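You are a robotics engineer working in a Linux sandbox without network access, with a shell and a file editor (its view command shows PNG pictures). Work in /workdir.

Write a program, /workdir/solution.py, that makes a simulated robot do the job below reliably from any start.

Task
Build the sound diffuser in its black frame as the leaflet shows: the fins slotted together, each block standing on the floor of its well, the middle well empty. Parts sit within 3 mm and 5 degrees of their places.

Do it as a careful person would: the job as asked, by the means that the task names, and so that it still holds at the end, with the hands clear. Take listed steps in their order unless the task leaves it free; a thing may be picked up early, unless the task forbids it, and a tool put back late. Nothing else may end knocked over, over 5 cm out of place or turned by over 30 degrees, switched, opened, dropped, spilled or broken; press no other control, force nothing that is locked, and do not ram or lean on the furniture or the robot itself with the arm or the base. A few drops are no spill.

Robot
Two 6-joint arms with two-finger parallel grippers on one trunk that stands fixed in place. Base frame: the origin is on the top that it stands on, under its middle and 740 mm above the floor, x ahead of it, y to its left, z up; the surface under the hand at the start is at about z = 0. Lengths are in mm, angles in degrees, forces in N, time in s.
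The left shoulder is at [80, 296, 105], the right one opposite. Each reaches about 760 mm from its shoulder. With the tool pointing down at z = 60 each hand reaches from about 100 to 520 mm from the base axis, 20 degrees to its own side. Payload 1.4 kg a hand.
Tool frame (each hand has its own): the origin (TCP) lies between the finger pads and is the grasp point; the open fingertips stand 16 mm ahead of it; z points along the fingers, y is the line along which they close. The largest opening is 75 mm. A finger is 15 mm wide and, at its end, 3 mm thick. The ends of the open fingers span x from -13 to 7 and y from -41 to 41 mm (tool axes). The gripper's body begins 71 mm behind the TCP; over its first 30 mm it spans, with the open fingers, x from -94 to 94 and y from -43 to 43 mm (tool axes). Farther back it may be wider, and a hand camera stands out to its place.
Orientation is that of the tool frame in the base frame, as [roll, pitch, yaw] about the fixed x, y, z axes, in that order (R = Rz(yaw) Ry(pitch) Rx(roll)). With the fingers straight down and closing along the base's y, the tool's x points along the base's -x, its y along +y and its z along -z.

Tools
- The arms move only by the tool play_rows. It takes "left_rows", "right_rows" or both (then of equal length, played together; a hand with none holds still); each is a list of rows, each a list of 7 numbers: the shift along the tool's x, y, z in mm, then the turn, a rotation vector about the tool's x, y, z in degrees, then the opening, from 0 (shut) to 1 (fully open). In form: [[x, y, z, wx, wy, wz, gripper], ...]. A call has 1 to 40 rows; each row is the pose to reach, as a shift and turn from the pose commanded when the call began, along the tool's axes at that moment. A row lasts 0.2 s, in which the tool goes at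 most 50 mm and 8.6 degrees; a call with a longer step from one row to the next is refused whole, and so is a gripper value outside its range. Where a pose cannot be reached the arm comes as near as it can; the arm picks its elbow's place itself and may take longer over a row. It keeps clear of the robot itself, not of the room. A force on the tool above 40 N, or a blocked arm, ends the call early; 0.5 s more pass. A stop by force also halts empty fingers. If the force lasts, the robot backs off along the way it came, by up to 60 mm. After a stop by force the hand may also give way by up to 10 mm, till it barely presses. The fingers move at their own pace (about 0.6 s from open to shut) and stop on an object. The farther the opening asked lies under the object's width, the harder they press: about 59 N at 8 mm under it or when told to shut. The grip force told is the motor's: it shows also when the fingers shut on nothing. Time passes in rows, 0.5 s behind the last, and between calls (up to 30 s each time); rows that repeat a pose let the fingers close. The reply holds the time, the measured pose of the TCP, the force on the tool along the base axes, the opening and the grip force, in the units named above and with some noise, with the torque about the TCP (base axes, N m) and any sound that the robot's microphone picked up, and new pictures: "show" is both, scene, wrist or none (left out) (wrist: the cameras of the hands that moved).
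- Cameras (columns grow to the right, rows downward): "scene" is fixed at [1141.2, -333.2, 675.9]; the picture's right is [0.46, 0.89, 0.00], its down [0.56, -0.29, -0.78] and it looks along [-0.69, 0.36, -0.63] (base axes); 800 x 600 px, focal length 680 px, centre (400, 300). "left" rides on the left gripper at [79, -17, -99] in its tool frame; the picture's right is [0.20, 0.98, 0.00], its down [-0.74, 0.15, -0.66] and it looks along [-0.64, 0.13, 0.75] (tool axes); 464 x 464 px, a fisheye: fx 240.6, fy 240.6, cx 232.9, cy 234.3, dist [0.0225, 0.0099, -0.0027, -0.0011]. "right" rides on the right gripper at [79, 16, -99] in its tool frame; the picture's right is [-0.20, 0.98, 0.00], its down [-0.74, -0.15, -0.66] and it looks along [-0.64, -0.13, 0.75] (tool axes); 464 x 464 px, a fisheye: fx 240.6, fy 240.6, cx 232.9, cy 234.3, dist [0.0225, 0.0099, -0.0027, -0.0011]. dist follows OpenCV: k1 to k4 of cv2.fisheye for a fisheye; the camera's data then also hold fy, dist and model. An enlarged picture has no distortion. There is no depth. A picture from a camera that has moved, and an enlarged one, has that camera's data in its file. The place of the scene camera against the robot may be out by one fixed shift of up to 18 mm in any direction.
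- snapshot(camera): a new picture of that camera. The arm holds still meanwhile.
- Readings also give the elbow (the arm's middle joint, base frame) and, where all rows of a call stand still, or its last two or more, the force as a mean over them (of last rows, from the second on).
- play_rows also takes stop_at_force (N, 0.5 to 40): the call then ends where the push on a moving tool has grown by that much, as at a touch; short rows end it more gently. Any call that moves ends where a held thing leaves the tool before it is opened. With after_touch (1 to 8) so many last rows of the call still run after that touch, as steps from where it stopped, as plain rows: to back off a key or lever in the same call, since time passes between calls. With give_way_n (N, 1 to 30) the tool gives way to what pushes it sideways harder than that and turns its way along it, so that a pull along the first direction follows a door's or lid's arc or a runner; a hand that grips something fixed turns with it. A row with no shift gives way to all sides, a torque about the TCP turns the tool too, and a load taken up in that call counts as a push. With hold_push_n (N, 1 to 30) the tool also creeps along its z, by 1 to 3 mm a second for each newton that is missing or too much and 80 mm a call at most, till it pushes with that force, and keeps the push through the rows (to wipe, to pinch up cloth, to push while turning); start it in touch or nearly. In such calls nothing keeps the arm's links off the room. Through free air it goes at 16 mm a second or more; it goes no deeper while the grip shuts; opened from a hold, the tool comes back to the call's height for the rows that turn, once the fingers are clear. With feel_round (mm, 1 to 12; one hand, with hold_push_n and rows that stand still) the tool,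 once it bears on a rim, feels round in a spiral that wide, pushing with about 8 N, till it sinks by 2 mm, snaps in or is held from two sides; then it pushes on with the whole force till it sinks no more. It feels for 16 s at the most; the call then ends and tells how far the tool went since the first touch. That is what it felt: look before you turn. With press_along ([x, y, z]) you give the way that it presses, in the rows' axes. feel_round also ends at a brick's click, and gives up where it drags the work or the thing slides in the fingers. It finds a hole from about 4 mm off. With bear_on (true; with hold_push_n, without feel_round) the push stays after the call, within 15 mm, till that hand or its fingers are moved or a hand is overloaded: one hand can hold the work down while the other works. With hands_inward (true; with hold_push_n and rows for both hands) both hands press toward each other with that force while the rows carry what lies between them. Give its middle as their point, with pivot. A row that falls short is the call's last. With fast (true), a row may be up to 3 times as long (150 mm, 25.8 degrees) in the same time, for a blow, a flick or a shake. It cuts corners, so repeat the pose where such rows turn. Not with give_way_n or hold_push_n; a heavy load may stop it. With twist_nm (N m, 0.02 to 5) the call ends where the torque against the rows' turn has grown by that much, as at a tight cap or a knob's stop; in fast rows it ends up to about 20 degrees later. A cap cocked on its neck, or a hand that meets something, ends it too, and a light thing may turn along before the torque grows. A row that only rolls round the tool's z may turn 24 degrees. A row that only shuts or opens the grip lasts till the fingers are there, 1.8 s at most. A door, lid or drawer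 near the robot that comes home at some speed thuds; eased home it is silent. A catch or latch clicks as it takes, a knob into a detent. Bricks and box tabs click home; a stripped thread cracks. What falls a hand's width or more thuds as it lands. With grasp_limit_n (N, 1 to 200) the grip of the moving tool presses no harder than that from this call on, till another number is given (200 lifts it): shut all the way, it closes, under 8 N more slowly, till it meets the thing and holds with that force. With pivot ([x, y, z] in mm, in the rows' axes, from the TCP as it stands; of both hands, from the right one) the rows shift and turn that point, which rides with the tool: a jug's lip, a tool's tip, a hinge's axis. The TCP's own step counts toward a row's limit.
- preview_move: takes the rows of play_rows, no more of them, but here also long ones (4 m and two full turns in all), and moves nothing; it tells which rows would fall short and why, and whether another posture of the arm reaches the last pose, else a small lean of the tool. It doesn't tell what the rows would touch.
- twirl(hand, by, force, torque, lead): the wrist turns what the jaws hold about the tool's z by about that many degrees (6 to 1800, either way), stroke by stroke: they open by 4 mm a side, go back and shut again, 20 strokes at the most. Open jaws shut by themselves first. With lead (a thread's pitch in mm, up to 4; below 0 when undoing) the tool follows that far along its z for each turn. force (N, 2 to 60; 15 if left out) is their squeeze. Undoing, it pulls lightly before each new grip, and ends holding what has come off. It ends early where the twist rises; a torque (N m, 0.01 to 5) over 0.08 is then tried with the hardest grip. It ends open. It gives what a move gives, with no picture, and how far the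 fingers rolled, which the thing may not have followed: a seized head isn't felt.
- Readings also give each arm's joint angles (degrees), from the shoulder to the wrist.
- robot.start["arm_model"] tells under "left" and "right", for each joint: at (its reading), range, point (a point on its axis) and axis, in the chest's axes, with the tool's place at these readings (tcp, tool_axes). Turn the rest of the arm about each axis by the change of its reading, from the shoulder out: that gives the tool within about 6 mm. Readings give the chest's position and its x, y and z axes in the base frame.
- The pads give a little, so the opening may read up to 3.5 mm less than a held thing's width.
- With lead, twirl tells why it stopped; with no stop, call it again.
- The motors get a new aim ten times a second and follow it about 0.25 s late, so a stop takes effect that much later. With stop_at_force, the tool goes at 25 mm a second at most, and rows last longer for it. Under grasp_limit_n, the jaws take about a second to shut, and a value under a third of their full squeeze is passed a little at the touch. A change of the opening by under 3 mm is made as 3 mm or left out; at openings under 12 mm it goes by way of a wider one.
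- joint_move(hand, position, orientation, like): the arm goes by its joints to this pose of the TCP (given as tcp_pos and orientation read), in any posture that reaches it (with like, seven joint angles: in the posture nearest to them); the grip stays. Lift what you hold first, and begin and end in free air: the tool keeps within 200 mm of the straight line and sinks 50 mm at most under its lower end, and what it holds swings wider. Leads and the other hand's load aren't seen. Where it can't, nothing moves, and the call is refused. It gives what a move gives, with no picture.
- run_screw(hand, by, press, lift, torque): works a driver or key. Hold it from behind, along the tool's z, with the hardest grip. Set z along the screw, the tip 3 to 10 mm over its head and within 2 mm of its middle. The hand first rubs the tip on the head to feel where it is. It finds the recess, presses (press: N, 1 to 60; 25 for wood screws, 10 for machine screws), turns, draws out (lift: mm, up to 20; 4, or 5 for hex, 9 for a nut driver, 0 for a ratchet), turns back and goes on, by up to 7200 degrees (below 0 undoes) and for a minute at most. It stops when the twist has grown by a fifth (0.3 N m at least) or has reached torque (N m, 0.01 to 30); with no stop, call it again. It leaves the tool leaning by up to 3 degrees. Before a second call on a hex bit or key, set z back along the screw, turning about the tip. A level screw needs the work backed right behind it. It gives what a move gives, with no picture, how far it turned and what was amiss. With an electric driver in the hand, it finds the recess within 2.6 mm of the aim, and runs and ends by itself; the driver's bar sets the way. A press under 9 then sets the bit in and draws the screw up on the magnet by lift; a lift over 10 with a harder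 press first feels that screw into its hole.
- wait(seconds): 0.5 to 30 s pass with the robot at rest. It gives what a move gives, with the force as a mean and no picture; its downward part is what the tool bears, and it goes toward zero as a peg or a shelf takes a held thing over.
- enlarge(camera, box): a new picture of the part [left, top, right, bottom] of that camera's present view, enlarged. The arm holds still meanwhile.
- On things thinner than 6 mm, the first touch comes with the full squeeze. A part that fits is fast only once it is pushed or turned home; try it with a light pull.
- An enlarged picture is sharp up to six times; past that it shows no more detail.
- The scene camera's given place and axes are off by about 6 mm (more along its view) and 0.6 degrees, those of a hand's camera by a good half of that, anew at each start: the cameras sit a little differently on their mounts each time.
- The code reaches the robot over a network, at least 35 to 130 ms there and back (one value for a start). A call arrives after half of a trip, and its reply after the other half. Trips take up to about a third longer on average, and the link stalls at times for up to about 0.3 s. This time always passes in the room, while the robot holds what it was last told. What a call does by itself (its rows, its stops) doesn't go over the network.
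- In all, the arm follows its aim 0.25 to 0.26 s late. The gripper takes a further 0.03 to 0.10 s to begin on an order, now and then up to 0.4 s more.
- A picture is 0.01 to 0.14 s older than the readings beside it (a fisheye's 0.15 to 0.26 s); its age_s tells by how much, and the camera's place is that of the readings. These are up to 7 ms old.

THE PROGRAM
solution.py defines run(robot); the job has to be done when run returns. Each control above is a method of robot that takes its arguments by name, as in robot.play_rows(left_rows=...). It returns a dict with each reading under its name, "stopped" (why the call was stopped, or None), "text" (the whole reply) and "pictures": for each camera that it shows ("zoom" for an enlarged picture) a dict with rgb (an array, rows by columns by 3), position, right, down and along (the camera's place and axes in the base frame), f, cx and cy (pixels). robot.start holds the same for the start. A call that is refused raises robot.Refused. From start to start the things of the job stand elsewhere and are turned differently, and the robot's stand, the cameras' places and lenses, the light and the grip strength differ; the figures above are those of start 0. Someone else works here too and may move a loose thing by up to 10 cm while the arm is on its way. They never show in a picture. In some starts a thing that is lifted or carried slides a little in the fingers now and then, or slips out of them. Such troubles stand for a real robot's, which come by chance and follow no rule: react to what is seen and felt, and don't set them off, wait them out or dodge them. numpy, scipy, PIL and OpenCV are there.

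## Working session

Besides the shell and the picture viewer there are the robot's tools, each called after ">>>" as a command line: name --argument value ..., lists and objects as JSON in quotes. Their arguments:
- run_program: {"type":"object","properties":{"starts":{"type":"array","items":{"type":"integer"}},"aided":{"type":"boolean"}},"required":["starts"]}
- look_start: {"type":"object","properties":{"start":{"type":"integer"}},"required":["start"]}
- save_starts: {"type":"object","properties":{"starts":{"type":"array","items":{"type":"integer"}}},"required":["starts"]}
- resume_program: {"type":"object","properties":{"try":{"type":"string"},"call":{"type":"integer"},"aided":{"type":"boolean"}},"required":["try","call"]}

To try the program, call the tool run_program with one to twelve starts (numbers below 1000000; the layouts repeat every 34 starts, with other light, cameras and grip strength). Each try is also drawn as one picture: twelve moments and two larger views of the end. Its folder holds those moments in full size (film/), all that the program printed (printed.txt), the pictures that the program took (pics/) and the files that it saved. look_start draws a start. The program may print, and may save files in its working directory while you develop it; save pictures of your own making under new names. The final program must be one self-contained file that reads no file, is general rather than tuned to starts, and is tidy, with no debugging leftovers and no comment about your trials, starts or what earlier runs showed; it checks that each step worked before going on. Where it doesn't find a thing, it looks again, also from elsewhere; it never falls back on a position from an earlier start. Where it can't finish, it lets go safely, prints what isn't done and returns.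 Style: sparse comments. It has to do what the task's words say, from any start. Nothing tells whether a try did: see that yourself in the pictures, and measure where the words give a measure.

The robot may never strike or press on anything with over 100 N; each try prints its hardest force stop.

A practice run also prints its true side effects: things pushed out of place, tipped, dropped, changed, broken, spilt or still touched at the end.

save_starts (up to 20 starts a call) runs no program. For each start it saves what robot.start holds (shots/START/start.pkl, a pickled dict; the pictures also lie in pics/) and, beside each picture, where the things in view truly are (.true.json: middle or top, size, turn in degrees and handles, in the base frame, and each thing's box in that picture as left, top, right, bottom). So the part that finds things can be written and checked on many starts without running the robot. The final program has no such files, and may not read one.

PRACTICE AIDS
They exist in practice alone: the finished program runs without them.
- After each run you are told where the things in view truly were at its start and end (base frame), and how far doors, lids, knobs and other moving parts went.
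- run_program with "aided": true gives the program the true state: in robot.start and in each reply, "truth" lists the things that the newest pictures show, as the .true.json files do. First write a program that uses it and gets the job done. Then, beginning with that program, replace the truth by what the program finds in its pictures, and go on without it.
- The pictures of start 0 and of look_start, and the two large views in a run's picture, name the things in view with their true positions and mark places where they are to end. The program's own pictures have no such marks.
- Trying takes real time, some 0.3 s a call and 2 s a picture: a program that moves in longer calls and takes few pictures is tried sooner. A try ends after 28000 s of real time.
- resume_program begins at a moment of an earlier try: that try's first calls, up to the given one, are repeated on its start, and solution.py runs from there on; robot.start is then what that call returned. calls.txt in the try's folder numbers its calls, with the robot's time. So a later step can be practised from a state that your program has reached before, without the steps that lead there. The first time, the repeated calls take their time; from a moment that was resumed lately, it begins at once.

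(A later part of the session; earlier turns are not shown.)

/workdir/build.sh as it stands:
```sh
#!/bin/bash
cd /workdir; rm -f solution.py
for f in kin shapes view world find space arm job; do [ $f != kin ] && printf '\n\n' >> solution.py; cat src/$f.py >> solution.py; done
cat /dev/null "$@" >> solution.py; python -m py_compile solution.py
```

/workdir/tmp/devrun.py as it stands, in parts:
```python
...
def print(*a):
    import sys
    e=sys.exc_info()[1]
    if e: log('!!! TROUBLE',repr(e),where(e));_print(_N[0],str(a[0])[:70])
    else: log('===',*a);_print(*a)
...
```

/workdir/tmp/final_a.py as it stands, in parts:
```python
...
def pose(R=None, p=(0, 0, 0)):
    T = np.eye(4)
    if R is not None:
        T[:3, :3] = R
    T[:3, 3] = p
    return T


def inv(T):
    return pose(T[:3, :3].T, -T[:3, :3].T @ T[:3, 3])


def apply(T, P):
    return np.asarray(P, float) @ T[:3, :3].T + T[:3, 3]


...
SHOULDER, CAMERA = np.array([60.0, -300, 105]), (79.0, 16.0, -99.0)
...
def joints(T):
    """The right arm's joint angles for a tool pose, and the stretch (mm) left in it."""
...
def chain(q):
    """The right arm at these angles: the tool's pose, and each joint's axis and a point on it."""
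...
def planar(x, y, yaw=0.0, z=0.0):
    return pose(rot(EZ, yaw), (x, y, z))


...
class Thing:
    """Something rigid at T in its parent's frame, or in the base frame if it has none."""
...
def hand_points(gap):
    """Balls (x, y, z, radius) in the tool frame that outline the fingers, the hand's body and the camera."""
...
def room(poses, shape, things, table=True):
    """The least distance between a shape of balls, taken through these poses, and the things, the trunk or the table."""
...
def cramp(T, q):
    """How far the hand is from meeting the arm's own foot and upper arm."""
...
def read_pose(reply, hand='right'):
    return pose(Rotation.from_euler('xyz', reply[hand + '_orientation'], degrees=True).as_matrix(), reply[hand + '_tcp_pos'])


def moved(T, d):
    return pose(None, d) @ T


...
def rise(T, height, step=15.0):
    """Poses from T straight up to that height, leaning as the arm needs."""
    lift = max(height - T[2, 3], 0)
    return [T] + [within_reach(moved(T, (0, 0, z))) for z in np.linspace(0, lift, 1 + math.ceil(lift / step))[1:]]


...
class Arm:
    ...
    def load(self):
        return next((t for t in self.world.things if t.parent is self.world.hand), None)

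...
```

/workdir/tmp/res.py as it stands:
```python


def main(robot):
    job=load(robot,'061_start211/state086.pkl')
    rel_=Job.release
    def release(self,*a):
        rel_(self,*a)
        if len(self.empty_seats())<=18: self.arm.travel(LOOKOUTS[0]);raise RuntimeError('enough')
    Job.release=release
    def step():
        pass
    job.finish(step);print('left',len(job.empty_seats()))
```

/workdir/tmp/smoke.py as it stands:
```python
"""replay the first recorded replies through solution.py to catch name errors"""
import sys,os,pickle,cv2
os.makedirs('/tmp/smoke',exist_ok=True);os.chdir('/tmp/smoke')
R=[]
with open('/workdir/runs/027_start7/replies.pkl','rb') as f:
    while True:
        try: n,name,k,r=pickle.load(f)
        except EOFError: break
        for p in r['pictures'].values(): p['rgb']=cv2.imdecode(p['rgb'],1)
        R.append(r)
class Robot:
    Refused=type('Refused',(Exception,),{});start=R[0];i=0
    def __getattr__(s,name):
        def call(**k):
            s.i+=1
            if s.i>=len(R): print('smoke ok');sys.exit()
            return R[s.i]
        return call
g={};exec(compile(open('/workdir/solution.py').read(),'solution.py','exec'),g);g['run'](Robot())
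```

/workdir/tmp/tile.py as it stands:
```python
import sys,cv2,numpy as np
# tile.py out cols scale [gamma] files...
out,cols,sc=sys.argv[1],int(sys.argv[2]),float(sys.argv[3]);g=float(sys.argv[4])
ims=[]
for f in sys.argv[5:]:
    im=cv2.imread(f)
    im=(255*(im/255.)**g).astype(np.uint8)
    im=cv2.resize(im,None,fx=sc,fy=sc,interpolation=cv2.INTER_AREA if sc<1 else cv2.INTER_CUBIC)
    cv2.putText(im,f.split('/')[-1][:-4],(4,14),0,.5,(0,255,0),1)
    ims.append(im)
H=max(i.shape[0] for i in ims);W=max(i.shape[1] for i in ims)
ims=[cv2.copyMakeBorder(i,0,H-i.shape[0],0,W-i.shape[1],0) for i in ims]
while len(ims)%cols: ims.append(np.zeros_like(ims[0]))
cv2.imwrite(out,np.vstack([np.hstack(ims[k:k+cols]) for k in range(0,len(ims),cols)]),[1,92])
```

View /workdir/tmp/a.jpg

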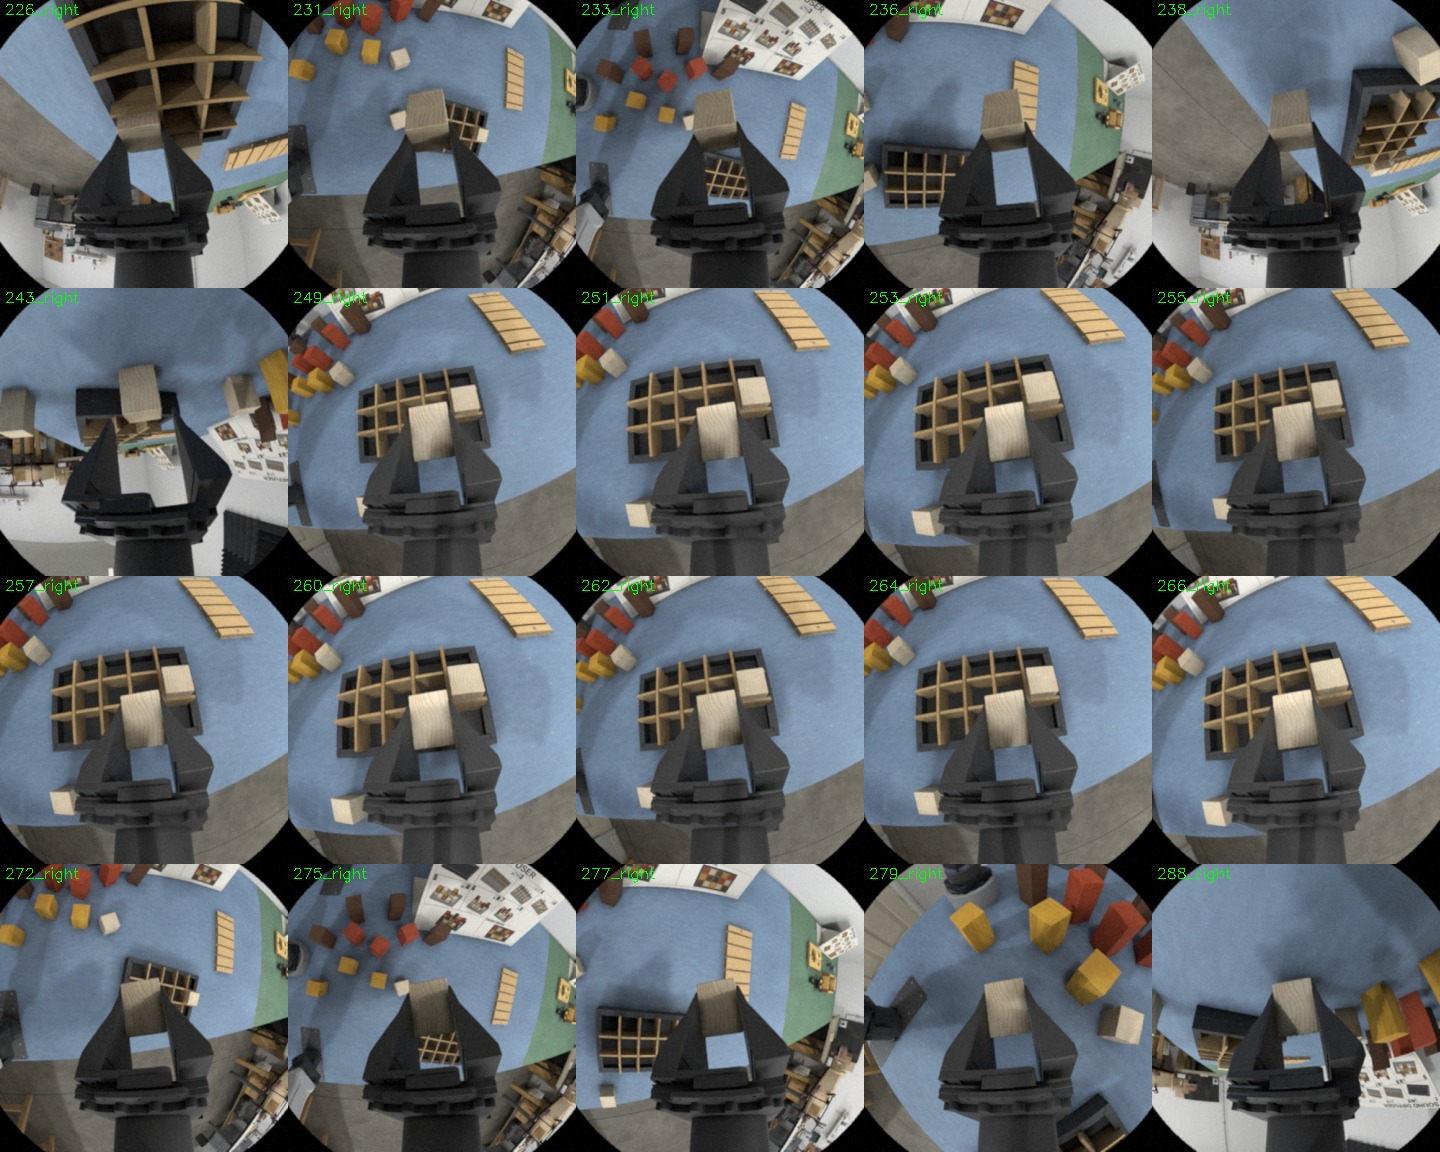

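```bash
cd /workdir && cat tmp/devrun.py && cat tmp/story.sh tmp/resume.sh && ./build.sh tmp/devrun.py && python tmp/smoke.py
```

```text
import pickle,time,traceback,os
np.set_printoptions(precision=2,suppress=True,linewidth=200)
_log=open('log.txt','w',buffering=1)
_print=print
def log(*a): _print(*a,file=_log)
def draw(view,bodies,name,sc=2):
    e=Edges(view,bodies,range(len(bodies)-1),3,4) if len(bodies)>1 else None
    im=(255*(view.rgb[:,:,::-1]/255.)**.75).astype(np.uint8);im=cv2.resize(im,None,fx=sc,fy=sc,interpolation=cv2.INTER_CUBIC)
    if e and len(e.P):
        for u,k in zip(e.uv,e.nearest(np.zeros(len(e.P)),1.2)[1]): cv2.circle(im,tuple(np.int32(((u+.5)*sc-.5)*16)),16,(0,255,0) if k>.25 else (0,0,255),-1,cv2.LINE_AA,4)
    cv2.imwrite(name+'.jpg',im)
_rec=open('replies.pkl','wb')
def record(n,name,k,r):
    r=dict(r);r['pictures']={c:{**p,'rgb':cv2.imencode('.png',np.asarray(p['rgb'],np.uint8))[1]} for c,p in (r.get('pictures') or {}).items() if c!='left'}
    pickle.dump((n,name,k,r),_rec);_rec.flush()
def where(e): return ' '.join(f'{f.name}:{f.lineno}' for f in traceback.extract_tb(e.__traceback__)[-5:])
class Counter:
    """counts calls, logs them"""
    def __init__(s,robot,n=0): s.robot,s.n,s.start,s.Refused=robot,n,robot.start,robot.Refused;s.last=robot.start;record(n,'start',{},robot.start)
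    def __getattr__(s,name):
        def call(**k):
            flush()
            r=getattr(s.robot,name)(**k);s.n+=1;_N[0]=s.n;s.last=r;record(s.n,name,k,r)
            if 'show' not in k and 'right_ft_force' in r:
                log(f"#{s.n} t{r.get('t',0):.0f} {name} {len(k.get('right_rows',[]))} {[(a,b) for a,b in k.items() if 'rows' not in a and b!=200] or ''} F",np.array(r['right_ft_force']),'gap',r['right_finger_gap'],r['right_gripper_force'],r['stopped'] or '',*[l for l in r['text'].split('\n') if 'sound' in l.lower() or 'heard' in l.lower()])
            return r
        return call
_pending=[];_J=[]
def flush():
    while _pending:
        n,v,w=_pending.pop();v.T=w.camera.place
        if DRAW: draw(v,w.bodies(),f'v{n:03d}')
DRAW=True
import collections
_look=Arm.look
def look(self):
    v=_look(self);_pending.append((self.robot.n,v,self.world));log(f'#{self.robot.n} look at',self.place[:3,3]);return v
Arm.look=look
_fit=World.fit
def fit(self,view,thing,*a,**k):
    f=_fit(self,view,thing,*a,**k)
    log(f'     fit {thing.kind}{"?" if f.doubt else ""} q{f.quality:.2f} n{f.count}',apply(f.D,thing.place[:3,3])-thing.place[:3,3],rotvec(f.D[:3,:3]));return f
World.fit=fit
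_line=Arm.line
def line(self,*poses,**k):
    ok=_line(self,*poses,**k);log('     line to',poses[-1][:3,3],'miss',self.place[:3,3]-poses[-1][:3,3],rotvec(self.place[:3,:3]@poses[-1][:3,:3].T));return ok
Arm.line=line
def save(job,name=''):
    flush();r=job.arm.robot;job.arm.robot=None
    state={k:([] if k=='sights' else v) for k,v in job.__dict__.items()}
    def plain(o,seen):
        if isinstance(o,tuple): return tuple(plain(v,seen) for v in o)
        if isinstance(o,(Thing,World,Arm,View)):
            if id(o) not in seen: seen[id(o)]=d={'__c':type(o).__name__};d.update({k:plain(v,seen) for k,v in o.__dict__.items()})
            return seen[id(o)]
        if isinstance(o,list): return [plain(v,seen) for v in o]
        if isinstance(o,dict): return {k:plain(v,seen) for k,v in o.items()}
        return o
    pickle.dump(plain(state,{}),open(f'state{r.n:03d}.pkl','wb'));job.arm.robot=r;log(f'=== saved {r.n} {name}')
def load(robot,path):
    def build(o,seen):
        if isinstance(o,dict) and '__c' in o:
            if id(o) not in seen:
                seen[id(o)]=x=object.__new__(globals()[o['__c']]);x.__dict__.update({k:build(v,seen) for k,v in o.items() if k!='__c'})
            return seen[id(o)]
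        if isinstance(o,(list,tuple)): return type(o)([build(v,seen) for v in o])
        if isinstance(o,dict): return {k:build(v,seen) for k,v in o.items()}
        return o
    job=object.__new__(Job);job.tried=[];job.__dict__.update(build(pickle.load(open('/workdir/runs/'+path,'rb')),{}))
    job.sights=[];job.arm.robot=Counter(robot,int(path[-7:-4]));return job
_run=run
def main(robot): _run(Counter(robot))
def run(robot):
    t=time.time()
    try: main(robot)
    except Exception as e: log('!!! END',repr(e),where(e));print('END',repr(e),where(e))
    flush();log('real',time.time()-t,'cpu',time.process_time())
_watch=Job.watch
def rel(job,fin):
    if not job.empty_seats(): return
    D=inv(job.frame.place@job.empty_seats()[0][1])@fin.place
    if fin.kind in LENGTH:
        h=LENGTH[fin.kind]/2;log('   REL near',apply(D,(-h,0,0))+(h,0,0),'far',apply(D,(h,0,0))-(h,0,0),'roll',rotvec(D[:3,:3])[0].round(2))
    else:
        log('   REL',D[:3,3],min((rotvec((D@q)[:3,:3]) for q in QUARTERS),key=np.linalg.norm))
def watch(self,thing,*a):
    r=_watch(self,thing,*a);rel(self,thing);return r
Job.watch=watch
def traced(name,keep=False):
    f=getattr(Job,name)
    def g(self,*a,**k):
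        log(f'=== {name}',*[x if isinstance(x,str) else (x.kind,x.place[:3,3]) if isinstance(x,Thing) else x[:3,3] for x in a if isinstance(x,(str,Thing)) or getattr(x,'shape',0)==(4,4)])
        r=f(self,*a,**k)
        if keep: save(self,keep)
        return r
    setattr(Job,name,g)
for _n in ('fill_well','fill_grooves','set_aside','move_frame','put_down','put_block','stand_fin','grip_middle','draw_fin','push_home','dig_out','right_fin','shift_block'): traced(_n)
traced('release','in')
_survey=Job.survey
def survey(self):
    _survey(self);log('=== survey missing',[k for k in [*LENGTH,*HEIGHT] for _ in range(self.missing(k))],'not upright',[(t.kind,t.place[:3,3]) for t in self.world.things if t.place[2,2]<.8],'frame',self.frame.place[:2,3]);save(self,'survey')
Job.survey=survey
_creep=Arm.creep
def creep(self,*P):
    _creep(self,*P);T=P[-1];log('     crept miss',self.place[:3,3]-T[:3,3],rotvec(self.place[:3,:3]@T[:3,:3].T),'stretch',round(joints(T)[1],1))
Arm.creep=creep
_seek=World.seek
def seek(self,view,thing,guesses,*a,**k):
    World.fit=quiet;_q.clear();old=thing.T
    try: ok=_seek(self,view,thing,guesses,*a,**k)
    finally: World.fit=fit
    log(f'     seek {thing.kind} {ok}',' '.join(f'{100*q:.0f}' for q in _q),'from',old[:3,3],'to',thing.T[:3,3],rotvec(thing.T[:3,:3]));return ok
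_q=[]
def quiet(self,*a,**k):
    f=_fit(self,*a,**k);_q.append(f.quality);return f
World.seek=seek
def truth_of(r,word): return [(np.round(t['centre']),t.get('turn',t.get('yaw'))) for t in (r.get('truth') or []) if word in t['name']]
_recover=Job.recover
def recover(self):
    save(self,'trouble');self.arm.robot.snapshot(camera='scene');_recover(self)
Job.recover=recover
def print(*a):
    import sys
    e=sys.exc_info()[1]
    if e: log('!!! TROUBLE',repr(e),where(e));_print(_N[0],str(a[0])[:70])
    else: log('===',*a);_print(*a)
_N=[0]
traced('find_seated');traced('find_fin');traced('find_tumbled')
def drop_at(job,kind,T):
    """dev: take a block and let it fall from the pose T"""
    b=job.loose(kind)[0];p=job.pick_grips(b);pl={}
    for t in p:
        for side in sides(kind):
            G=T@side@block_hold(kind,t)
            if G[2,2]<-.3 and easy([G,raised(G,25)]) and room([G],hand_points(56),job.world.others(b))>3: pl[t]=(abs(joints(G)[0][5]),side)
    job.take_block(b,p,pl);job.arm.travel(job.carry(b,T),24);job.arm.grip(60);job.world.remove(b);raise Trouble('dev drop')
#!/bin/bash
# story.sh RUN: short account of drops and recoveries
grep "DEV DROP\|!!!\|=== survey\|=== dig_out\|=== find_\|=== put_block\|saved.*in$" /workdir/runs/$1/log.txt | sed "s/array//g; s/\.[0-9]*//g; s/  */ /g; s/=== //; s/!!! TROUBLE Trouble//; s/) [a-z_]*:[0-9].*/)/; s/survey missing/S/; s/not upright/L/; s/ frame \[.*//; s/saved \([0-9]*\) in/ok\1/; s/('dev drop')//; s/DEV DROP/\nDROP/; s/put_block ([^)]*))/put/; s/dig_out ([^)]*))/dig/; s/'//g" | tr '\n' '~' | sed 's/~~/\n/g; s/~/ /g' | sed 's/\(ok[0-9]*\)\( ok[0-9]*\)*/\1/g' | grep . | cut -c1-${2:-330}
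#!/bin/bash
# resume.sh RUN CALL 'step expression (uses job)' [seats left at which to stop]
cd /workdir
cat > tmp/res.py <<F


def main(robot):
    job=load(robot,'$1/state$(printf %03d $2).pkl')
    rel_=Job.release
    def release(self,*a):
        rel_(self,*a)
        if len(self.empty_seats())<=${4:--1}: self.arm.travel(LOOKOUTS[0]);raise RuntimeError('enough')
    Job.release=release
    def step():
        $3
    job.finish(step);print('left',len(job.empty_seats()))
F
./build.sh tmp/devrun.py tmp/res.py
smoke ok
```

>>> run_program --starts '[234,233,232,231]' --aided true

```text
start 234: the program ran to its end; ended at 890 s after 418 calls; force stops 0; side effects: none; picture: runs/072_start234/film.png
truly, at the start (base frame, mm): diffuser frame middle [508.0, -58.0, 18.0], turned -5.0 degrees; long fin middle [760.0, 37.0, 22.0], turned 0.0 degrees; long fin middle [760.0, 75.0, 22.0], turned 0.0 degrees; short fin middle [760.0, -115.0, 22.0], turned 0.0 degrees; short fin middle [760.0, -77.0, 22.0], turned 0.0 degrees; short fin middle [760.0, -39.0, 22.0], turned 0.0 degrees; short fin middle [760.0, -1.0, 22.0], turned 0.0 degrees; maple diffuser block middle [340.0, -194.0, 25.0], turned 19.0 degrees; maple diffuser block middle [294.0, -122.0, 25.0], turned -8.0 degrees; maple diffuser block middle [172.0, -86.0, 25.0], turned -27.0 degrees; maple diffuser block middle [333.0, -46.0, 25.0], turned 24.0 degrees; bamboo diffuser block middle [266.0, -35.0, 34.0], turned -3.0 degrees; bamboo diffuser block middle [182.0, -9.0, 34.0], turned -8.0 degrees; bamboo diffuser block middle [100.0, -72.0, 34.0], turned -7.0 degrees; padauk diffuser block middle [320.0, 96.0, 43.0], turned 35.0 degrees; padauk diffuser block middle [255.0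, 48.0, 43.0], turned -25.0 degrees
truly, at the end (base frame, mm): diffuser frame middle [517.0, -70.0, 18.0], turned -9.0 degrees; long fin middle [520.0, -50.0, 35.0], turned -9.0 degrees; long fin middle [514.0, -90.0, 35.0], turned -9.0 degrees; short fin middle [578.0, -80.0, 35.0], turned 81.0 degrees; short fin middle [537.0, -73.0, 35.0], turned 81.0 degrees; short fin middle [497.0, -67.0, 35.0], turned 81.0 degrees; short fin middle [456.0, -61.0, 35.0], turned 81.0 degrees; maple diffuser block middle [551.0, -117.0, 43.0], turned -9.0 degrees; maple diffuser block middle [483.0, -23.0, 43.0], turned -98.0 degrees; maple diffuser block middle [598.0, -83.0, 43.0], turned -99.0 degrees; maple diffuser block middle [470.0, -104.0, 43.0], turned -9.0 degrees; bamboo diffuser block middle [436.0, -58.0, 52.0], turned -99.0 degrees; bamboo diffuser block middle [511.0, -111.0, 52.0], turned -99.0 degrees; bamboo diffuser block middle [564.0, -36.0, 52.0], turned -99.0 degrees; padauk diffuser block middle [442.0, -18.0, 61.0], turned -9.0 degrees; padauk diffuser block middle [558.0, -77.0, 61.0], turned -99.0 degrees
25 Setback: the frame is not where it was
The diffuser is built.

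start 233: the program ran to its end; ended at 917 s after 427 calls; force stops 0; side effects: none; picture: runs/072_start233/film.png
truly, at the start (base frame, mm): diffuser frame middle [495.0, -22.0, 18.0], turned -16.0 degrees; long fin middle [760.0, 37.0, 22.0], turned 0.0 degrees; long fin middle [760.0, 75.0, 22.0], turned 0.0 degrees; short fin middle [760.0, -115.0, 22.0], turned 0.0 degrees; short fin middle [760.0, -77.0, 22.0], turned 0.0 degrees; short fin middle [760.0, -39.0, 22.0], turned 0.0 degrees; short fin middle [760.0, -1.0, 22.0], turned 0.0 degrees; maple diffuser block middle [456.0, -211.0, 25.0], turned -11.0 degrees; maple diffuser block middle [351.0, -190.0, 25.0], turned -19.0 degrees; maple diffuser block middle [172.0, -40.0, 25.0], turned -1.0 degrees; maple diffuser block middle [299.0, -108.0, 25.0], turned 23.0 degrees; bamboo diffuser block middle [258.0, -46.0, 34.0], turned 1.0 degrees; bamboo diffuser block middle [281.0, -174.0, 34.0], turned -17.0 degrees; bamboo diffuser block middle [76.0, -64.0, 34.0], turned 1.0 degrees; padauk diffuser block middle [325.0, 14.0, 43.0], turned 10.0 degrees; padauk diffuser block middle [269.0, 18.0, 43.0], turned 5.0 degrees
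truly, at the end (base frame, mm): diffuser frame middle [539.0, -43.0, 18.0], turned -21.0 degrees; long fin middle [546.0, -24.0, 35.0], turned -21.0 degrees; long fin middle [532.0, -62.0, 35.0], turned -21.0 degrees; short fin middle [596.0, -65.0, 35.0], turned 69.0 degrees; short fin middle [558.0, -50.0, 35.0], turned 69.0 degrees; short fin middle [520.0, -36.0, 35.0], turned 69.0 degrees; short fin middle [482.0, -21.0, 35.0], turned 69.0 degrees; maple diffuser block middle [486.0, -67.0, 43.0], turned -21.0 degrees; maple diffuser block middle [616.0, -73.0, 43.0], turned -111.0 degrees; maple diffuser block middle [562.0, -96.0, 43.0], turned -111.0 degrees; maple diffuser block middle [515.0, 10.0, 43.0], turned -20.0 degrees; bamboo diffuser block middle [462.0, -14.0, 52.0], turned -111.0 degrees; bamboo diffuser block middle [524.0, -81.0, 52.0], turned -21.0 degrees; bamboo diffuser block middle [592.0, -19.0, 52.0], turned -112.0 degrees; padauk diffuser block middle [477.0, 24.0, 61.0], turned -21.0 degrees; padauk diffuser block middle [577.0, -58.0, 61.0], turned -21.0 degrees
265 Setback: a bamboo part is not where it was
416 Setback: the frame is not where it was
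The diffuser is built.

start 232: the program ran to its end; ended at 999 s after 485 calls; force stops 0; side effects: none; picture: runs/072_start232/film.png
truly, at the start (base frame, mm): diffuser frame middle [499.0, -29.0, 18.0], turned 8.0 degrees; long fin middle [760.0, 37.0, 22.0], turned 0.0 degrees; long fin middle [760.0, 75.0, 22.0], turned 0.0 degrees; short fin middle [760.0, -115.0, 22.0], turned 0.0 degrees; short fin middle [760.0, -77.0, 22.0], turned 0.0 degrees; short fin middle [760.0, -39.0, 22.0], turned 0.0 degrees; short fin middle [760.0, -1.0, 22.0], turned 0.0 degrees; maple diffuser block middle [412.0, -238.0, 25.0], turned -22.0 degrees; maple diffuser block middle [284.0, -195.0, 25.0], turned 30.0 degrees; maple diffuser block middle [233.0, -127.0, 25.0], turned -6.0 degrees; maple diffuser block middle [331.0, -41.0, 25.0], turned 10.0 degrees; bamboo diffuser block middle [275.0, -37.0, 34.0], turned 5.0 degrees; bamboo diffuser block middle [221.0, -45.0, 34.0], turned 1.0 degrees; bamboo diffuser block middle [135.0, -102.0, 34.0], turned -17.0 degrees; padauk diffuser block middle [322.0, 38.0, 43.0], turned -7.0 degrees; padauk diffuser block middle [263.0, 49.0, 43.0], turned 5.0 degrees
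truly, at the end (base frame, mm): diffuser frame middle [513.0, -49.0, 18.0], turned -6.0 degrees; long fin middle [515.0, -29.0, 35.0], turned -6.0 degrees; long fin middle [511.0, -69.0, 35.0], turned -6.0 degrees; short fin middle [574.0, -56.0, 35.0], turned 84.0 degrees; short fin middle [533.0, -51.0, 35.0], turned 84.0 degrees; short fin middle [493.0, -47.0, 35.0], turned 84.0 degrees; short fin middle [452.0, -42.0, 35.0], turned 84.0 degrees; maple diffuser block middle [468.0, -86.0, 43.0], turned -6.0 degrees; maple diffuser block middle [595.0, -58.0, 43.0], turned -6.0 degrees; maple diffuser block middle [549.0, -95.0, 43.0], turned -96.0 degrees; maple diffuser block middle [477.0, -4.0, 43.0], turned -6.0 degrees; bamboo diffuser block middle [432.0, -40.0, 52.0], turned -97.0 degrees; bamboo diffuser block middle [509.0, -90.0, 52.0], turned -6.0 degrees; bamboo diffuser block middle [558.0, -13.0, 52.0], turned -97.0 degrees; padauk diffuser block middle [437.0, 0.0, 61.0], turned -97.0 degrees; padauk diffuser block middle [554.0, -54.0, 61.0], turned -6.0 degrees
300 Setback: the frame is not where it was
326 Setback: the frame is not where it was
352 Setback: the frame is not where it was
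The diffuser is built.

start 231: the program ran to its end; ended at 825 s after 393 calls; force stops 0; side effects: none; picture: runs/072_start231/film.png
truly, at the start (base frame, mm): diffuser frame middle [503.0, -92.0, 18.0], turned -6.0 degrees; long fin middle [760.0, 37.0, 22.0], turned 0.0 degrees; long fin middle [760.0, 75.0, 22.0], turned 0.0 degrees; short fin middle [760.0, -115.0, 22.0], turned 0.0 degrees; short fin middle [760.0, -77.0, 22.0], turned 0.0 degrees; short fin middle [760.0, -39.0, 22.0], turned 0.0 degrees; short fin middle [760.0, -1.0, 22.0], turned 0.0 degrees; maple diffuser block middle [328.0, -103.0, 25.0], turned -2.0 degrees; maple diffuser block middle [333.0, -204.0, 25.0], turned 21.0 degrees; maple diffuser block middle [248.0, -110.0, 25.0], turned 2.0 degrees; maple diffuser block middle [323.0, -33.0, 25.0], turned 13.0 degrees; bamboo diffuser block middle [245.0, -167.0, 34.0], turned 7.0 degrees; bamboo diffuser block middle [258.0, -23.0, 34.0], turned -38.0 degrees; bamboo diffuser block middle [111.0, -111.0, 34.0], turned -27.0 degrees; padauk diffuser block middle [338.0, 26.0, 43.0], turned -4.0 degrees; padauk diffuser block middle [259.0, 52.0, 43.0], turned -34.0 degrees
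truly, at the end (base frame, mm): diffuser frame middle [507.0, -104.0, 18.0], turned -10.0 degrees; long fin middle [511.0, -84.0, 35.0], turned -10.0 degrees; long fin middle [504.0, -124.0, 35.0], turned -10.0 degrees; short fin middle [568.0, -115.0, 35.0], turned 79.0 degrees; short fin middle [527.0, -108.0, 35.0], turned 80.0 degrees; short fin middle [487.0, -101.0, 35.0], turned 80.0 degrees; short fin middle [447.0, -93.0, 35.0], turned 80.0 degrees; maple diffuser block middle [474.0, -57.0, 43.0], turned -10.0 degrees; maple diffuser block middle [540.0, -152.0, 43.0], turned -10.0 degrees; maple diffuser block middle [588.0, -119.0, 43.0], turned -100.0 degrees; maple diffuser block middle [460.0, -137.0, 43.0], turned -100.0 degrees; bamboo diffuser block middle [500.0, -145.0, 52.0], turned -10.0 degrees; bamboo diffuser block middle [427.0, -90.0, 52.0], turned -100.0 degrees; bamboo diffuser block middle [555.0, -72.0, 52.0], turned -101.0 degrees; padauk diffuser block middle [434.0, -50.0, 61.0], turned -100.0 degrees; padauk diffuser block middle [548.0, -112.0, 61.0], turned -100.0 degrees
The diffuser is built.
```

```bash
cd /workdir && python - <<'E'
import json,glob,numpy as np
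exec(open('tmp/final_a.py').read())
np.set_printoptions(precision=1,suppress=True,linewidth=200)
def T_of(n):
    j=json.load(open(f'runs/071_start234/pics/{n}_right.json'));c=j.get('camera',j)
    R=np.stack([c['right'],c['down'],c['along']],1)
    M=np.array([[-0.20,0.98,0],[-0.74,-0.15,-0.66],[-0.64,-0.13,0.75]]).T
    u,_,vt=np.linalg.svd(R@M.T);Rt=u@vt
    return pose(Rt,np.array(c['position'])-Rt@CAMERA)
for n in (243,249,253,279,288):
    T=T_of(n);print(n,T[:3,3],'z',T[:3,2].round(2).tolist(),'x',T[:3,0].round(2).tolist())
T=moved(T_of(279),(0,0,-25))
for P in rise(T,200):
    q,s=joints(P);print(P[:3,3],q,round(s),round(cramp(P,q)))
E
python tmp/tile.py tmp/a.jpg 3 1.1 0.9 runs/071_start234/pics/{231,236,238,243,279,288}_right.png
```

```text
243 [ 324.8 -199.3   66.8] z [0.61, 0.25, -0.76] x [-0.69, -0.3, -0.65]
249 [ 512.6 -267.   134. ] z [0.11, 0.76, -0.64] x [0.08, 0.64, 0.77]
253 [ 514.9 -262.2   85. ] z [0.15, 0.78, -0.61] x [0.06, 0.6, 0.79]
279 [ 216.9 -121.2   72.4] z [-0.6, 0.48, -0.64] x [-0.52, 0.38, 0.77]
288 [ 273.4 -156.    37.3] z [0.31, 0.22, -0.93] x [-0.75, -0.54, -0.38]
[ 216.9 -121.2   47.4] [ 16.4  26.7 116.5  71.5  50.9  40.8] 194 88
[ 216.9 -121.2   61.3] [ 16.4  24.8 115.5  74.4  50.9  40.8] 190 91
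[ 216.9 -121.2   75.1] [ 16.4  23.1 114.3  77.3  50.9  40.8] 186 95
[ 216.9 -121.2   89. ] [ 16.4  21.5 112.9  80.3  50.9  40.8] 181 101
[ 216.9 -121.2  102.9] [ 16.4  18.6 112.2  81.9  50.9  40.8] 179 104
[ 216.9 -121.2  116.8] [ 16.4  13.2 112.7  80.8  50.9  40.8] 181 105
[ 216.9 -121.2  130.6] [ 16.4   9.3 112.2  81.1  50.9  40.8] 179 105
[ 216.9 -121.2  144.5] [ 16.4   5.7 111.5  81.5  50.9  40.8] 176 107
[ 216.9 -121.2  158.4] [ 16.4   2.4 110.5  81.8  50.9  40.8] 173 109
[ 216.9 -121.2  172.3] [ 16.4  -2.1 110.1  80.7  50.9  40.8] 172 112
[ 216.9 -121.2  186.1] [ 16.4  -5.  108.8  80.9  50.9  40.8] 168 115
[ 216.9 -121.2  200. ] [ 16.4  -7.6 107.3  81.   50.9  40.8] 163 119
```

View /workdir/tmp/a.jpg

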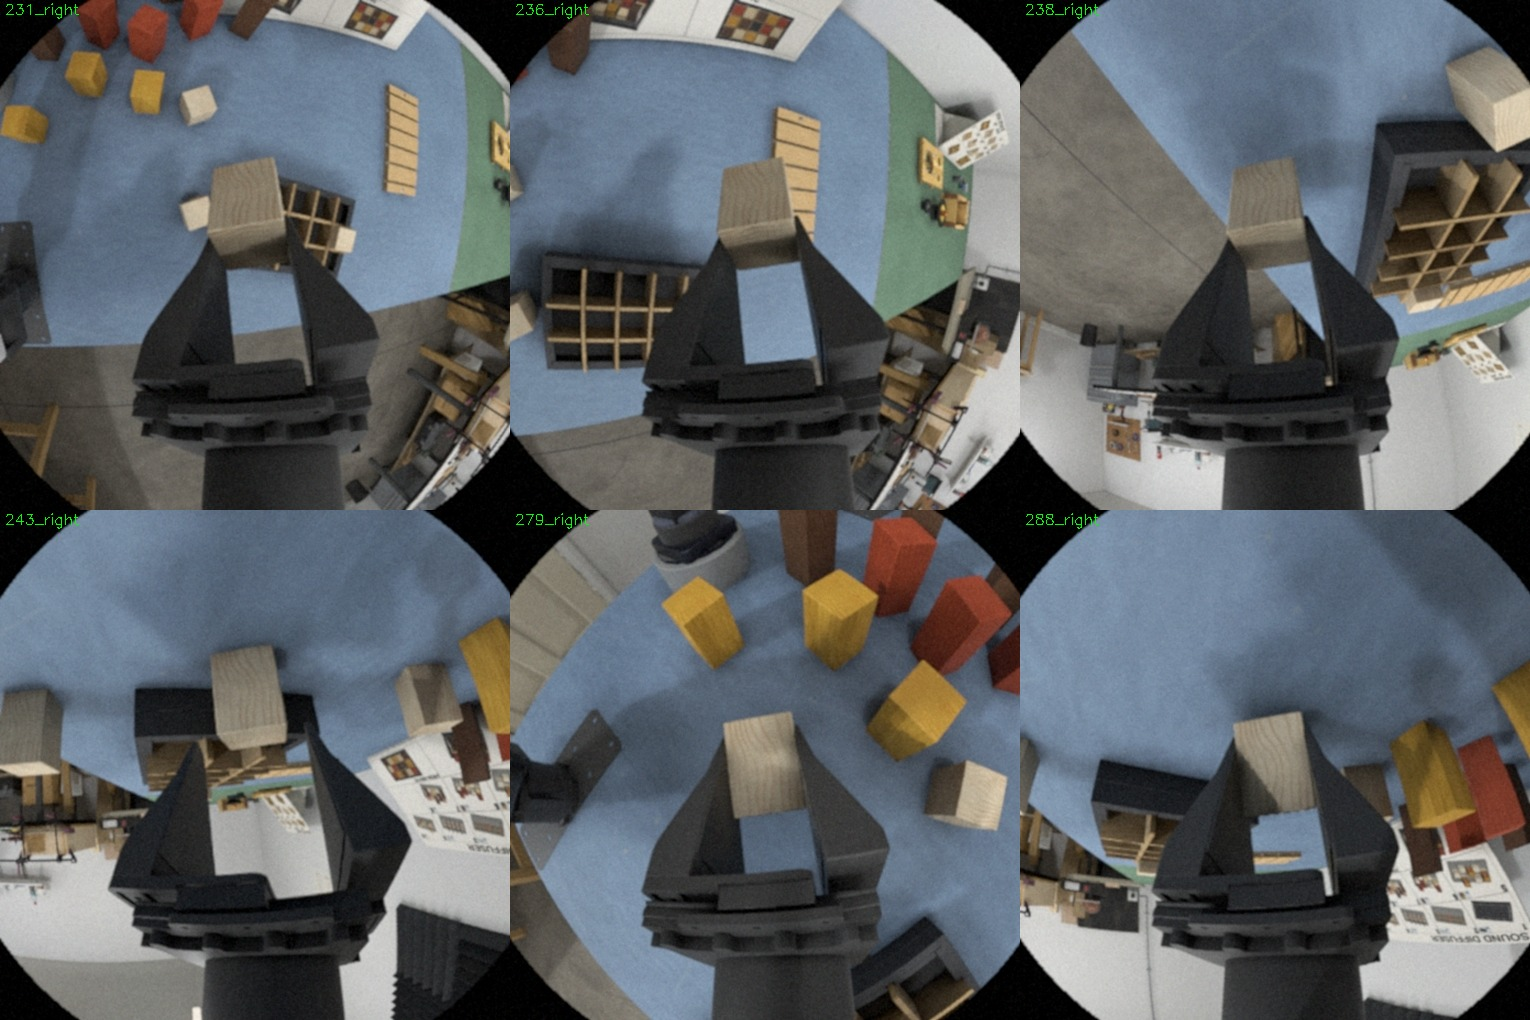

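```bash
cd /workdir && cat > tmp/exp.py <<'E'


def run(robot):
    s=robot.start
    print({k:v for k,v in s.items() if k.startswith('right')});print(s['text'][:600])
    robot.snapshot(camera='scene');robot.snapshot(camera='right')
    T=read_pose(s)
    for P in rise(T,200):
        q,st=joints(P);print(P[:3,3].round(),q.round(),round(st),round(cramp(P,q)))
E
./build.sh tmp/exp.py
```

```text
(no output)
```

>>> resume_program --try "071_start234" --call 239

```text
start 234: the program ran to its end; ended at 501 s after 2 calls; force stops 0; side effects: df maple1 is still touched; df long2 is still touched; picture: runs/073_start234/film.png
truly, at the start (base frame, mm): diffuser frame middle [508.0, -58.0, 18.0], turned -5.0 degrees; long fin middle [760.0, 37.0, 22.0], turned 0.0 degrees; long fin middle [760.0, 75.0, 22.0], turned 0.0 degrees; short fin middle [760.0, -115.0, 22.0], turned 0.0 degrees; short fin middle [760.0, -77.0, 22.0], turned 0.0 degrees; short fin middle [760.0, -39.0, 22.0], turned 0.0 degrees; short fin middle [760.0, -1.0, 22.0], turned 0.0 degrees; maple diffuser block middle [340.0, -194.0, 25.0], turned 19.0 degrees; maple diffuser block middle [294.0, -122.0, 25.0], turned -8.0 degrees; maple diffuser block middle [172.0, -86.0, 25.0], turned -27.0 degrees; maple diffuser block middle [333.0, -46.0, 25.0], turned 24.0 degrees; bamboo diffuser block middle [266.0, -35.0, 34.0], turned -3.0 degrees; bamboo diffuser block middle [182.0, -9.0, 34.0], turned -8.0 degrees; bamboo diffuser block middle [100.0, -72.0, 34.0], turned -7.0 degrees; padauk diffuser block middle [320.0, 96.0, 43.0], turned 35.0 degrees; padauk diffuser block middle [255.0, 48.0, 43.0], turned -25.0 degrees
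truly, at the end (base frame, mm): diffuser frame middle [485.0, -214.0, 18.0], turned -9.0 degrees; long fin middle [489.0, -194.0, 35.0], turned -9.0 degrees; long fin middle [482.0, -235.0, 35.0], turned -9.0 degrees; short fin middle [546.0, -224.0, 35.0], turned 81.0 degrees; short fin middle [505.0, -217.0, 35.0], turned 81.0 degrees; short fin middle [465.0, -211.0, 35.0], turned 81.0 degrees; short fin middle [424.0, -204.0, 35.0], turned 81.0 degrees; maple diffuser block middle [225.0, -112.0, 83.0], turned 126.0 degrees; maple diffuser block middle [362.0, -344.0, 25.0], turned -98.0 degrees; maple diffuser block middle [566.0, -227.0, 43.0], turned -99.0 degrees; maple diffuser block middle [333.0, -46.0, 25.0], turned 24.0 degrees; bamboo diffuser block middle [266.0, -35.0, 34.0], turned -3.0 degrees; bamboo diffuser block middle [182.0, -9.0, 34.0], turned -8.0 degrees; bamboo diffuser block middle [100.0, -72.0, 34.0], turned -7.0 degrees; padauk diffuser block middle [320.0, 96.0, 43.0], turned 35.0 degrees; padauk diffuser block middle [255.0, 48.0, 43.0], turned -25.0 degrees
{'right_tcp_pos': [221.7, -114.3, 101.4], 'right_orientation': [165.2, -62.5, 157.4], 'right_ft_force': [0.0, 1.2, 1.7], 'right_ft_torque': [-0.04, 0.15, -0.03], 'right_finger_gap': 35.3, 'right_gripper_force': 60.0, 'right_joint angles': [15.8, 31.3, 0.0, 107.7, 90.0, 42.8, 25.0], 'right_elbow': [211.2, -256.7, 331.0], "right joints allow a turn about the tool's z of": [0.0, 0.0]}
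t: 500.8
left_tcp_pos: [359.0, 320.4, 400.0]
left_orientation: [179.8, 54.9, 179.8]
left_ft_force: [0.6, -0.6, 2.1]
left_ft_torque: [-0.02, 0.04, -0.02]
left_finger_gap: 74.9
left_gripper_force: 0.1
left_joint angles: [-6.2, -7.5, 0.0, 55.9, 76.9, 84.9, -3.7]
left_elbow: [46.1, 298.0, 366.9]
right_tcp_pos: [221.7, -114.3, 101.4]
right_orientation: [165.2, -62.5, 157.4]
right_ft_force: [0.0, 1.2, 1.7]
right_ft_torque: [-0.04, 0.15, -0.03]
right_finger_gap: 35.3
right_gripper_force: 60.0
right_joint angles: [15.8, 31.3, 0.0, 107.7, 90.0, 42.8, 25.0]
right_elbow: [211.2, -256.7, 331.0]
right join
[ 222. -114.  101.] [ 16.  31. 108.  90.  43.  25.] 164 94
[ 222. -114.  115.] [ 16.  18. 112.  81.  43.  25.] 177 96
[ 222. -114.  130.] [ 16.  15. 111.  81.  43.  25.] 175 96
[ 222. -114.  144.] [ 16.  11. 110.  82.  43.  25.] 173 96
[ 222. -114.  158.] [ 16.   8. 109.  82.  43.  25.] 170 97
[ 222. -114.  172.] [ 16.   3. 109.  81.  43.  25.] 168 98
[ 222. -114.  186.] [ 16.   0. 108.  81.  43.  25.] 164 100
[ 222. -114.  200.] [ 16.  -2. 106.  81.  43.  25.] 159 101
```

```bash
cd /workdir; ls runs/073_start234/pics | tail; python tmp/tile.py tmp/a.jpg 2 1.0 0.9 $(ls runs/073_start234/pics/*scene.png | tail -1) $(ls runs/073_start234/pics/*right.png | tail -1)
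```

```text
282_scene.json
282_scene.png
283_right.json
283_right.png
```

View /workdir/tmp/a.jpg

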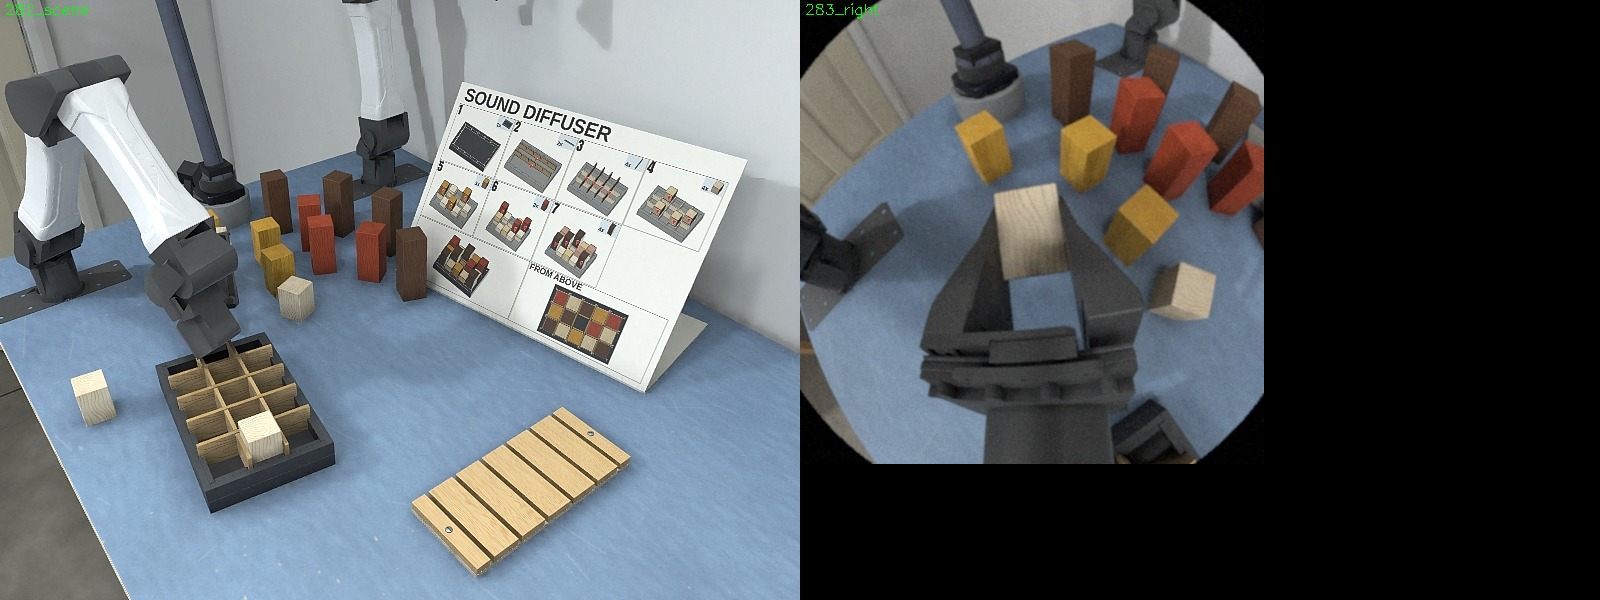

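```bash
cd /workdir && python - <<'E'
exec(open('tmp/final_a.py').read())
np.set_printoptions(precision=1,suppress=True,linewidth=200)
T=pose(Rotation.from_euler('xyz',[165.2,-62.5,157.4],degrees=True).as_matrix(),[221.7,-114.3,101.4])
print(T[:3,2],apply(T,(-44,0,-175)),apply(T,(-44,0,-166.3)))
things=[Thing('frame',planar(485,-214,-9)),Thing('long',planar(489,-194,-9,18)),Thing('long',planar(482,-235,-9,18)),Thing('short',planar(424,-204,81,18))]
for t in things:
    hp=hand_points(36);d=[room([T],hp[i:i+1],[t],False) for i in range(len(hp))];i=np.argmin(d);print(t.kind,round(d[i]),hp[i])
Tc,axes,pts=chain(joints(T)[0]);print(pts,axes.round(2))
print(apply(inv(T),[(385,-178,52),(400,-180,52),(420,-183,52),(380,-219,52),(400,-222,52)]))
E
```

```text
[-0.7  0.6 -0.4] [ 361.8 -221.1  140.5] [ 355.8 -216.1  136.6]
frame 38 [ -88.   38. -110.    8.]
long 32 [ -88.   38. -110.    8.]
long 33 [ -88.    0. -150.    8.]
short 50 [ -88.   38. -150.    8.]
[[  60.  -300.    64. ]
 [  79.2 -294.5  105. ]
 [ 211.2 -257.1  330.6]
 [ 409.5 -200.9  185.2]
 [ 355.8 -216.1  136.6]
 [ 355.8 -216.1  136.6]] [[ 0.   0.   1. ]
 [-0.3  1.   0. ]
 [-0.3  1.  -0. ]
 [-0.3  1.   0. ]
 [-0.6 -0.2  0.8]
 [-0.7  0.6 -0.5]]
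[[-124.7   37.7 -127.2]
 [-131.5   44.8 -138.8]
 [-140.5   54.  -154.3]
 [-129.9    1.8 -146.9]
 [-138.9   11.  -162.5]]
```

```bash
cd /workdir && python - <<'E'
import cv2
im=cv2.imread('runs/073_start234/pics/282_scene.png')[170:450,80:360]
im=cv2.resize((255*(im/255.)**.6).astype('uint8'),None,fx=3.5,fy=3.5,interpolation=cv2.INTER_CUBIC);cv2.imwrite('tmp/a.jpg',im)
E
for r in 232 233 234; do echo $r; grep -n -B6 -A1 "TROUBLE" runs/072_start$r/log.txt | cut -c1-190 | head -60; done
```

```text
232
860-#298 t580 play_rows 2  F [ 0.6 -0.8 -3.9] gap 35.3 54.1 
861-     line to [180.6   27.98 112.28] miss [-1.05 -1.2  -2.57] [-0.81  0.39  0.19]
862-#299 t586 play_rows 26  F [-10.5  -3.6  -6.6] gap 35.3 53.6 
863-#300 look at [ 549.33 -178.37  200.46]
864-     fit frame q0.16 n388 [ 2.09 -0.14  3.68] [-0.28  0.12 -0.25]
865-     fit frame? q0.56 n429 [13.36  3.19 10.54] [ 0.12 -1.35 -0.14]
866:!!! TROUBLE Trouble('the frame is not where it was') fill_well:1456 seat_block:1417 watch:1877 watch:1281 check_frame:1263
867-=== saved 300 trouble
--
942-#324 t632 play_rows 2  F [-1.1  0.1 -3.9] gap 35.3 53.9 
943-     line to [ 352.43 -335.36  112.33] miss [-2.    0.47 -0.74] [ 0.11  0.4  -0.17]
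944-#325 t635 play_rows 15  F [-10.5  -3.7  -7. ] gap 35.3 53.6 
945-#326 look at [ 550.34 -177.52  197.15]
946-     fit frame q0.22 n384 [3.77 3.45 0.83] [ 0.09 -0.45 -0.31]
947-     fit frame? q0.57 n417 [9.48 1.75 7.87] [-0.02 -0.93 -0.32]
948:!!! TROUBLE Trouble('the frame is not where it was') fill_well:1456 seat_block:1417 watch:1877 watch:1281 check_frame:1263
949-=== saved 326 trouble
--
1024-#350 t681 play_rows 2  F [ 0.2 -0.2 -5.4] gap 35.3 53.8 
1025-     line to [ 353.39 -335.01  112.04] miss [-1.74  0.23 -1.41] [ 0.11  0.6  -0.05]
1026-#351 t685 play_rows 15  F [-10.3  -3.9  -7.3] gap 35.3 53.8 
1027-#352 look at [ 552.11 -178.42  197.6 ]
1028-     fit frame q0.23 n385 [4.01 3.46 0.6 ] [ 0.14 -0.37 -0.29]
1029-     fit frame? q0.57 n412 [9.5  1.95 7.98] [-0.   -0.95 -0.33]
1030:!!! TROUBLE Trouble('the frame is not where it was') fill_well:1456 seat_block:1417 watch:1877 watch:1281 check_frame:1263
1031-=== saved 352 trouble
233
756-=== saved 263 in
757-=== fill_well bamboo [  0. -41.  18.]
758-#264 t547 play_rows 16  F [3.1 0.5 2.2] gap 58.0 0.1 
759-#265 look at [ 273.95 -182.71  110.08]
760-     fit bamboo q0.01 n79 [-0.31 -1.08 -0.63] [ 0.02 -0.03  0.37]
761-     fit bamboo? q0.02 n81 [-1.32 -3.03 -0.06] [ 0.    0.   -0.87]
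762:!!! TROUBLE Trouble('a bamboo part is not where it was') work:1746 g:1883 fill_well:1455 take_block:1355 check_part:1268
763-=== saved 265 trouble
--
1226-     line to [473.53 -85.04  29.58] miss [ -2.58 -28.5  -11.09] [-4.8   3.14 -4.45]
1227-#415 t894 play_rows 5  F [3.1 0.5 0.5] gap 74.9 0.1 
1228-     line to [ 458.23 -144.29   59.58] miss [ 0.64 -0.35 -0.43] [-0.13 -0.13 -0.02]
1229-#416 look at [ 458.96 -144.93   59.25]
1230-     fit frame q0.25 n416 [-3.32  0.89  2.24] [-0.03  0.03 -0.4 ]
1231-     fit frame? q0.65 n403 [ 36.04 -12.21   1.29] [-0.33  0.22 -0.46]
1232:!!! TROUBLE Trouble('the frame is not where it was') finish:1773 work:1750 g:1883 push_home:1536 check_frame:1263
1233-=== saved 416 trouble
234
93-#23 t51 play_rows 16  F [ 3.6  3.6 -0.3] gap 2.9 59.9 
94-     line to [610.53  41.53  95.74] miss [ 1.21 -5.16 -8.79] [-0.57  0.89 -0.39]
95-#24 t56 play_rows 21  F [-3.   2.1  4. ] gap 2.9 59.6 
96-#25 look at [ 382.84 -327.69   70.6 ]
97-     fit frame q0.18 n238 [ 3.79 -3.19  4.91] [ 0.34  0.27 -0.15]
98-     fit frame? q0.27 n233 [33.48 -0.38  0.1 ] [0.33 0.24 3.14]
99:!!! TROUBLE Trouble('the frame is not where it was') finish:1773 work:1746 g:1883 fill_grooves:1703 check_frame:1263
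100-=== saved 25 trouble
```

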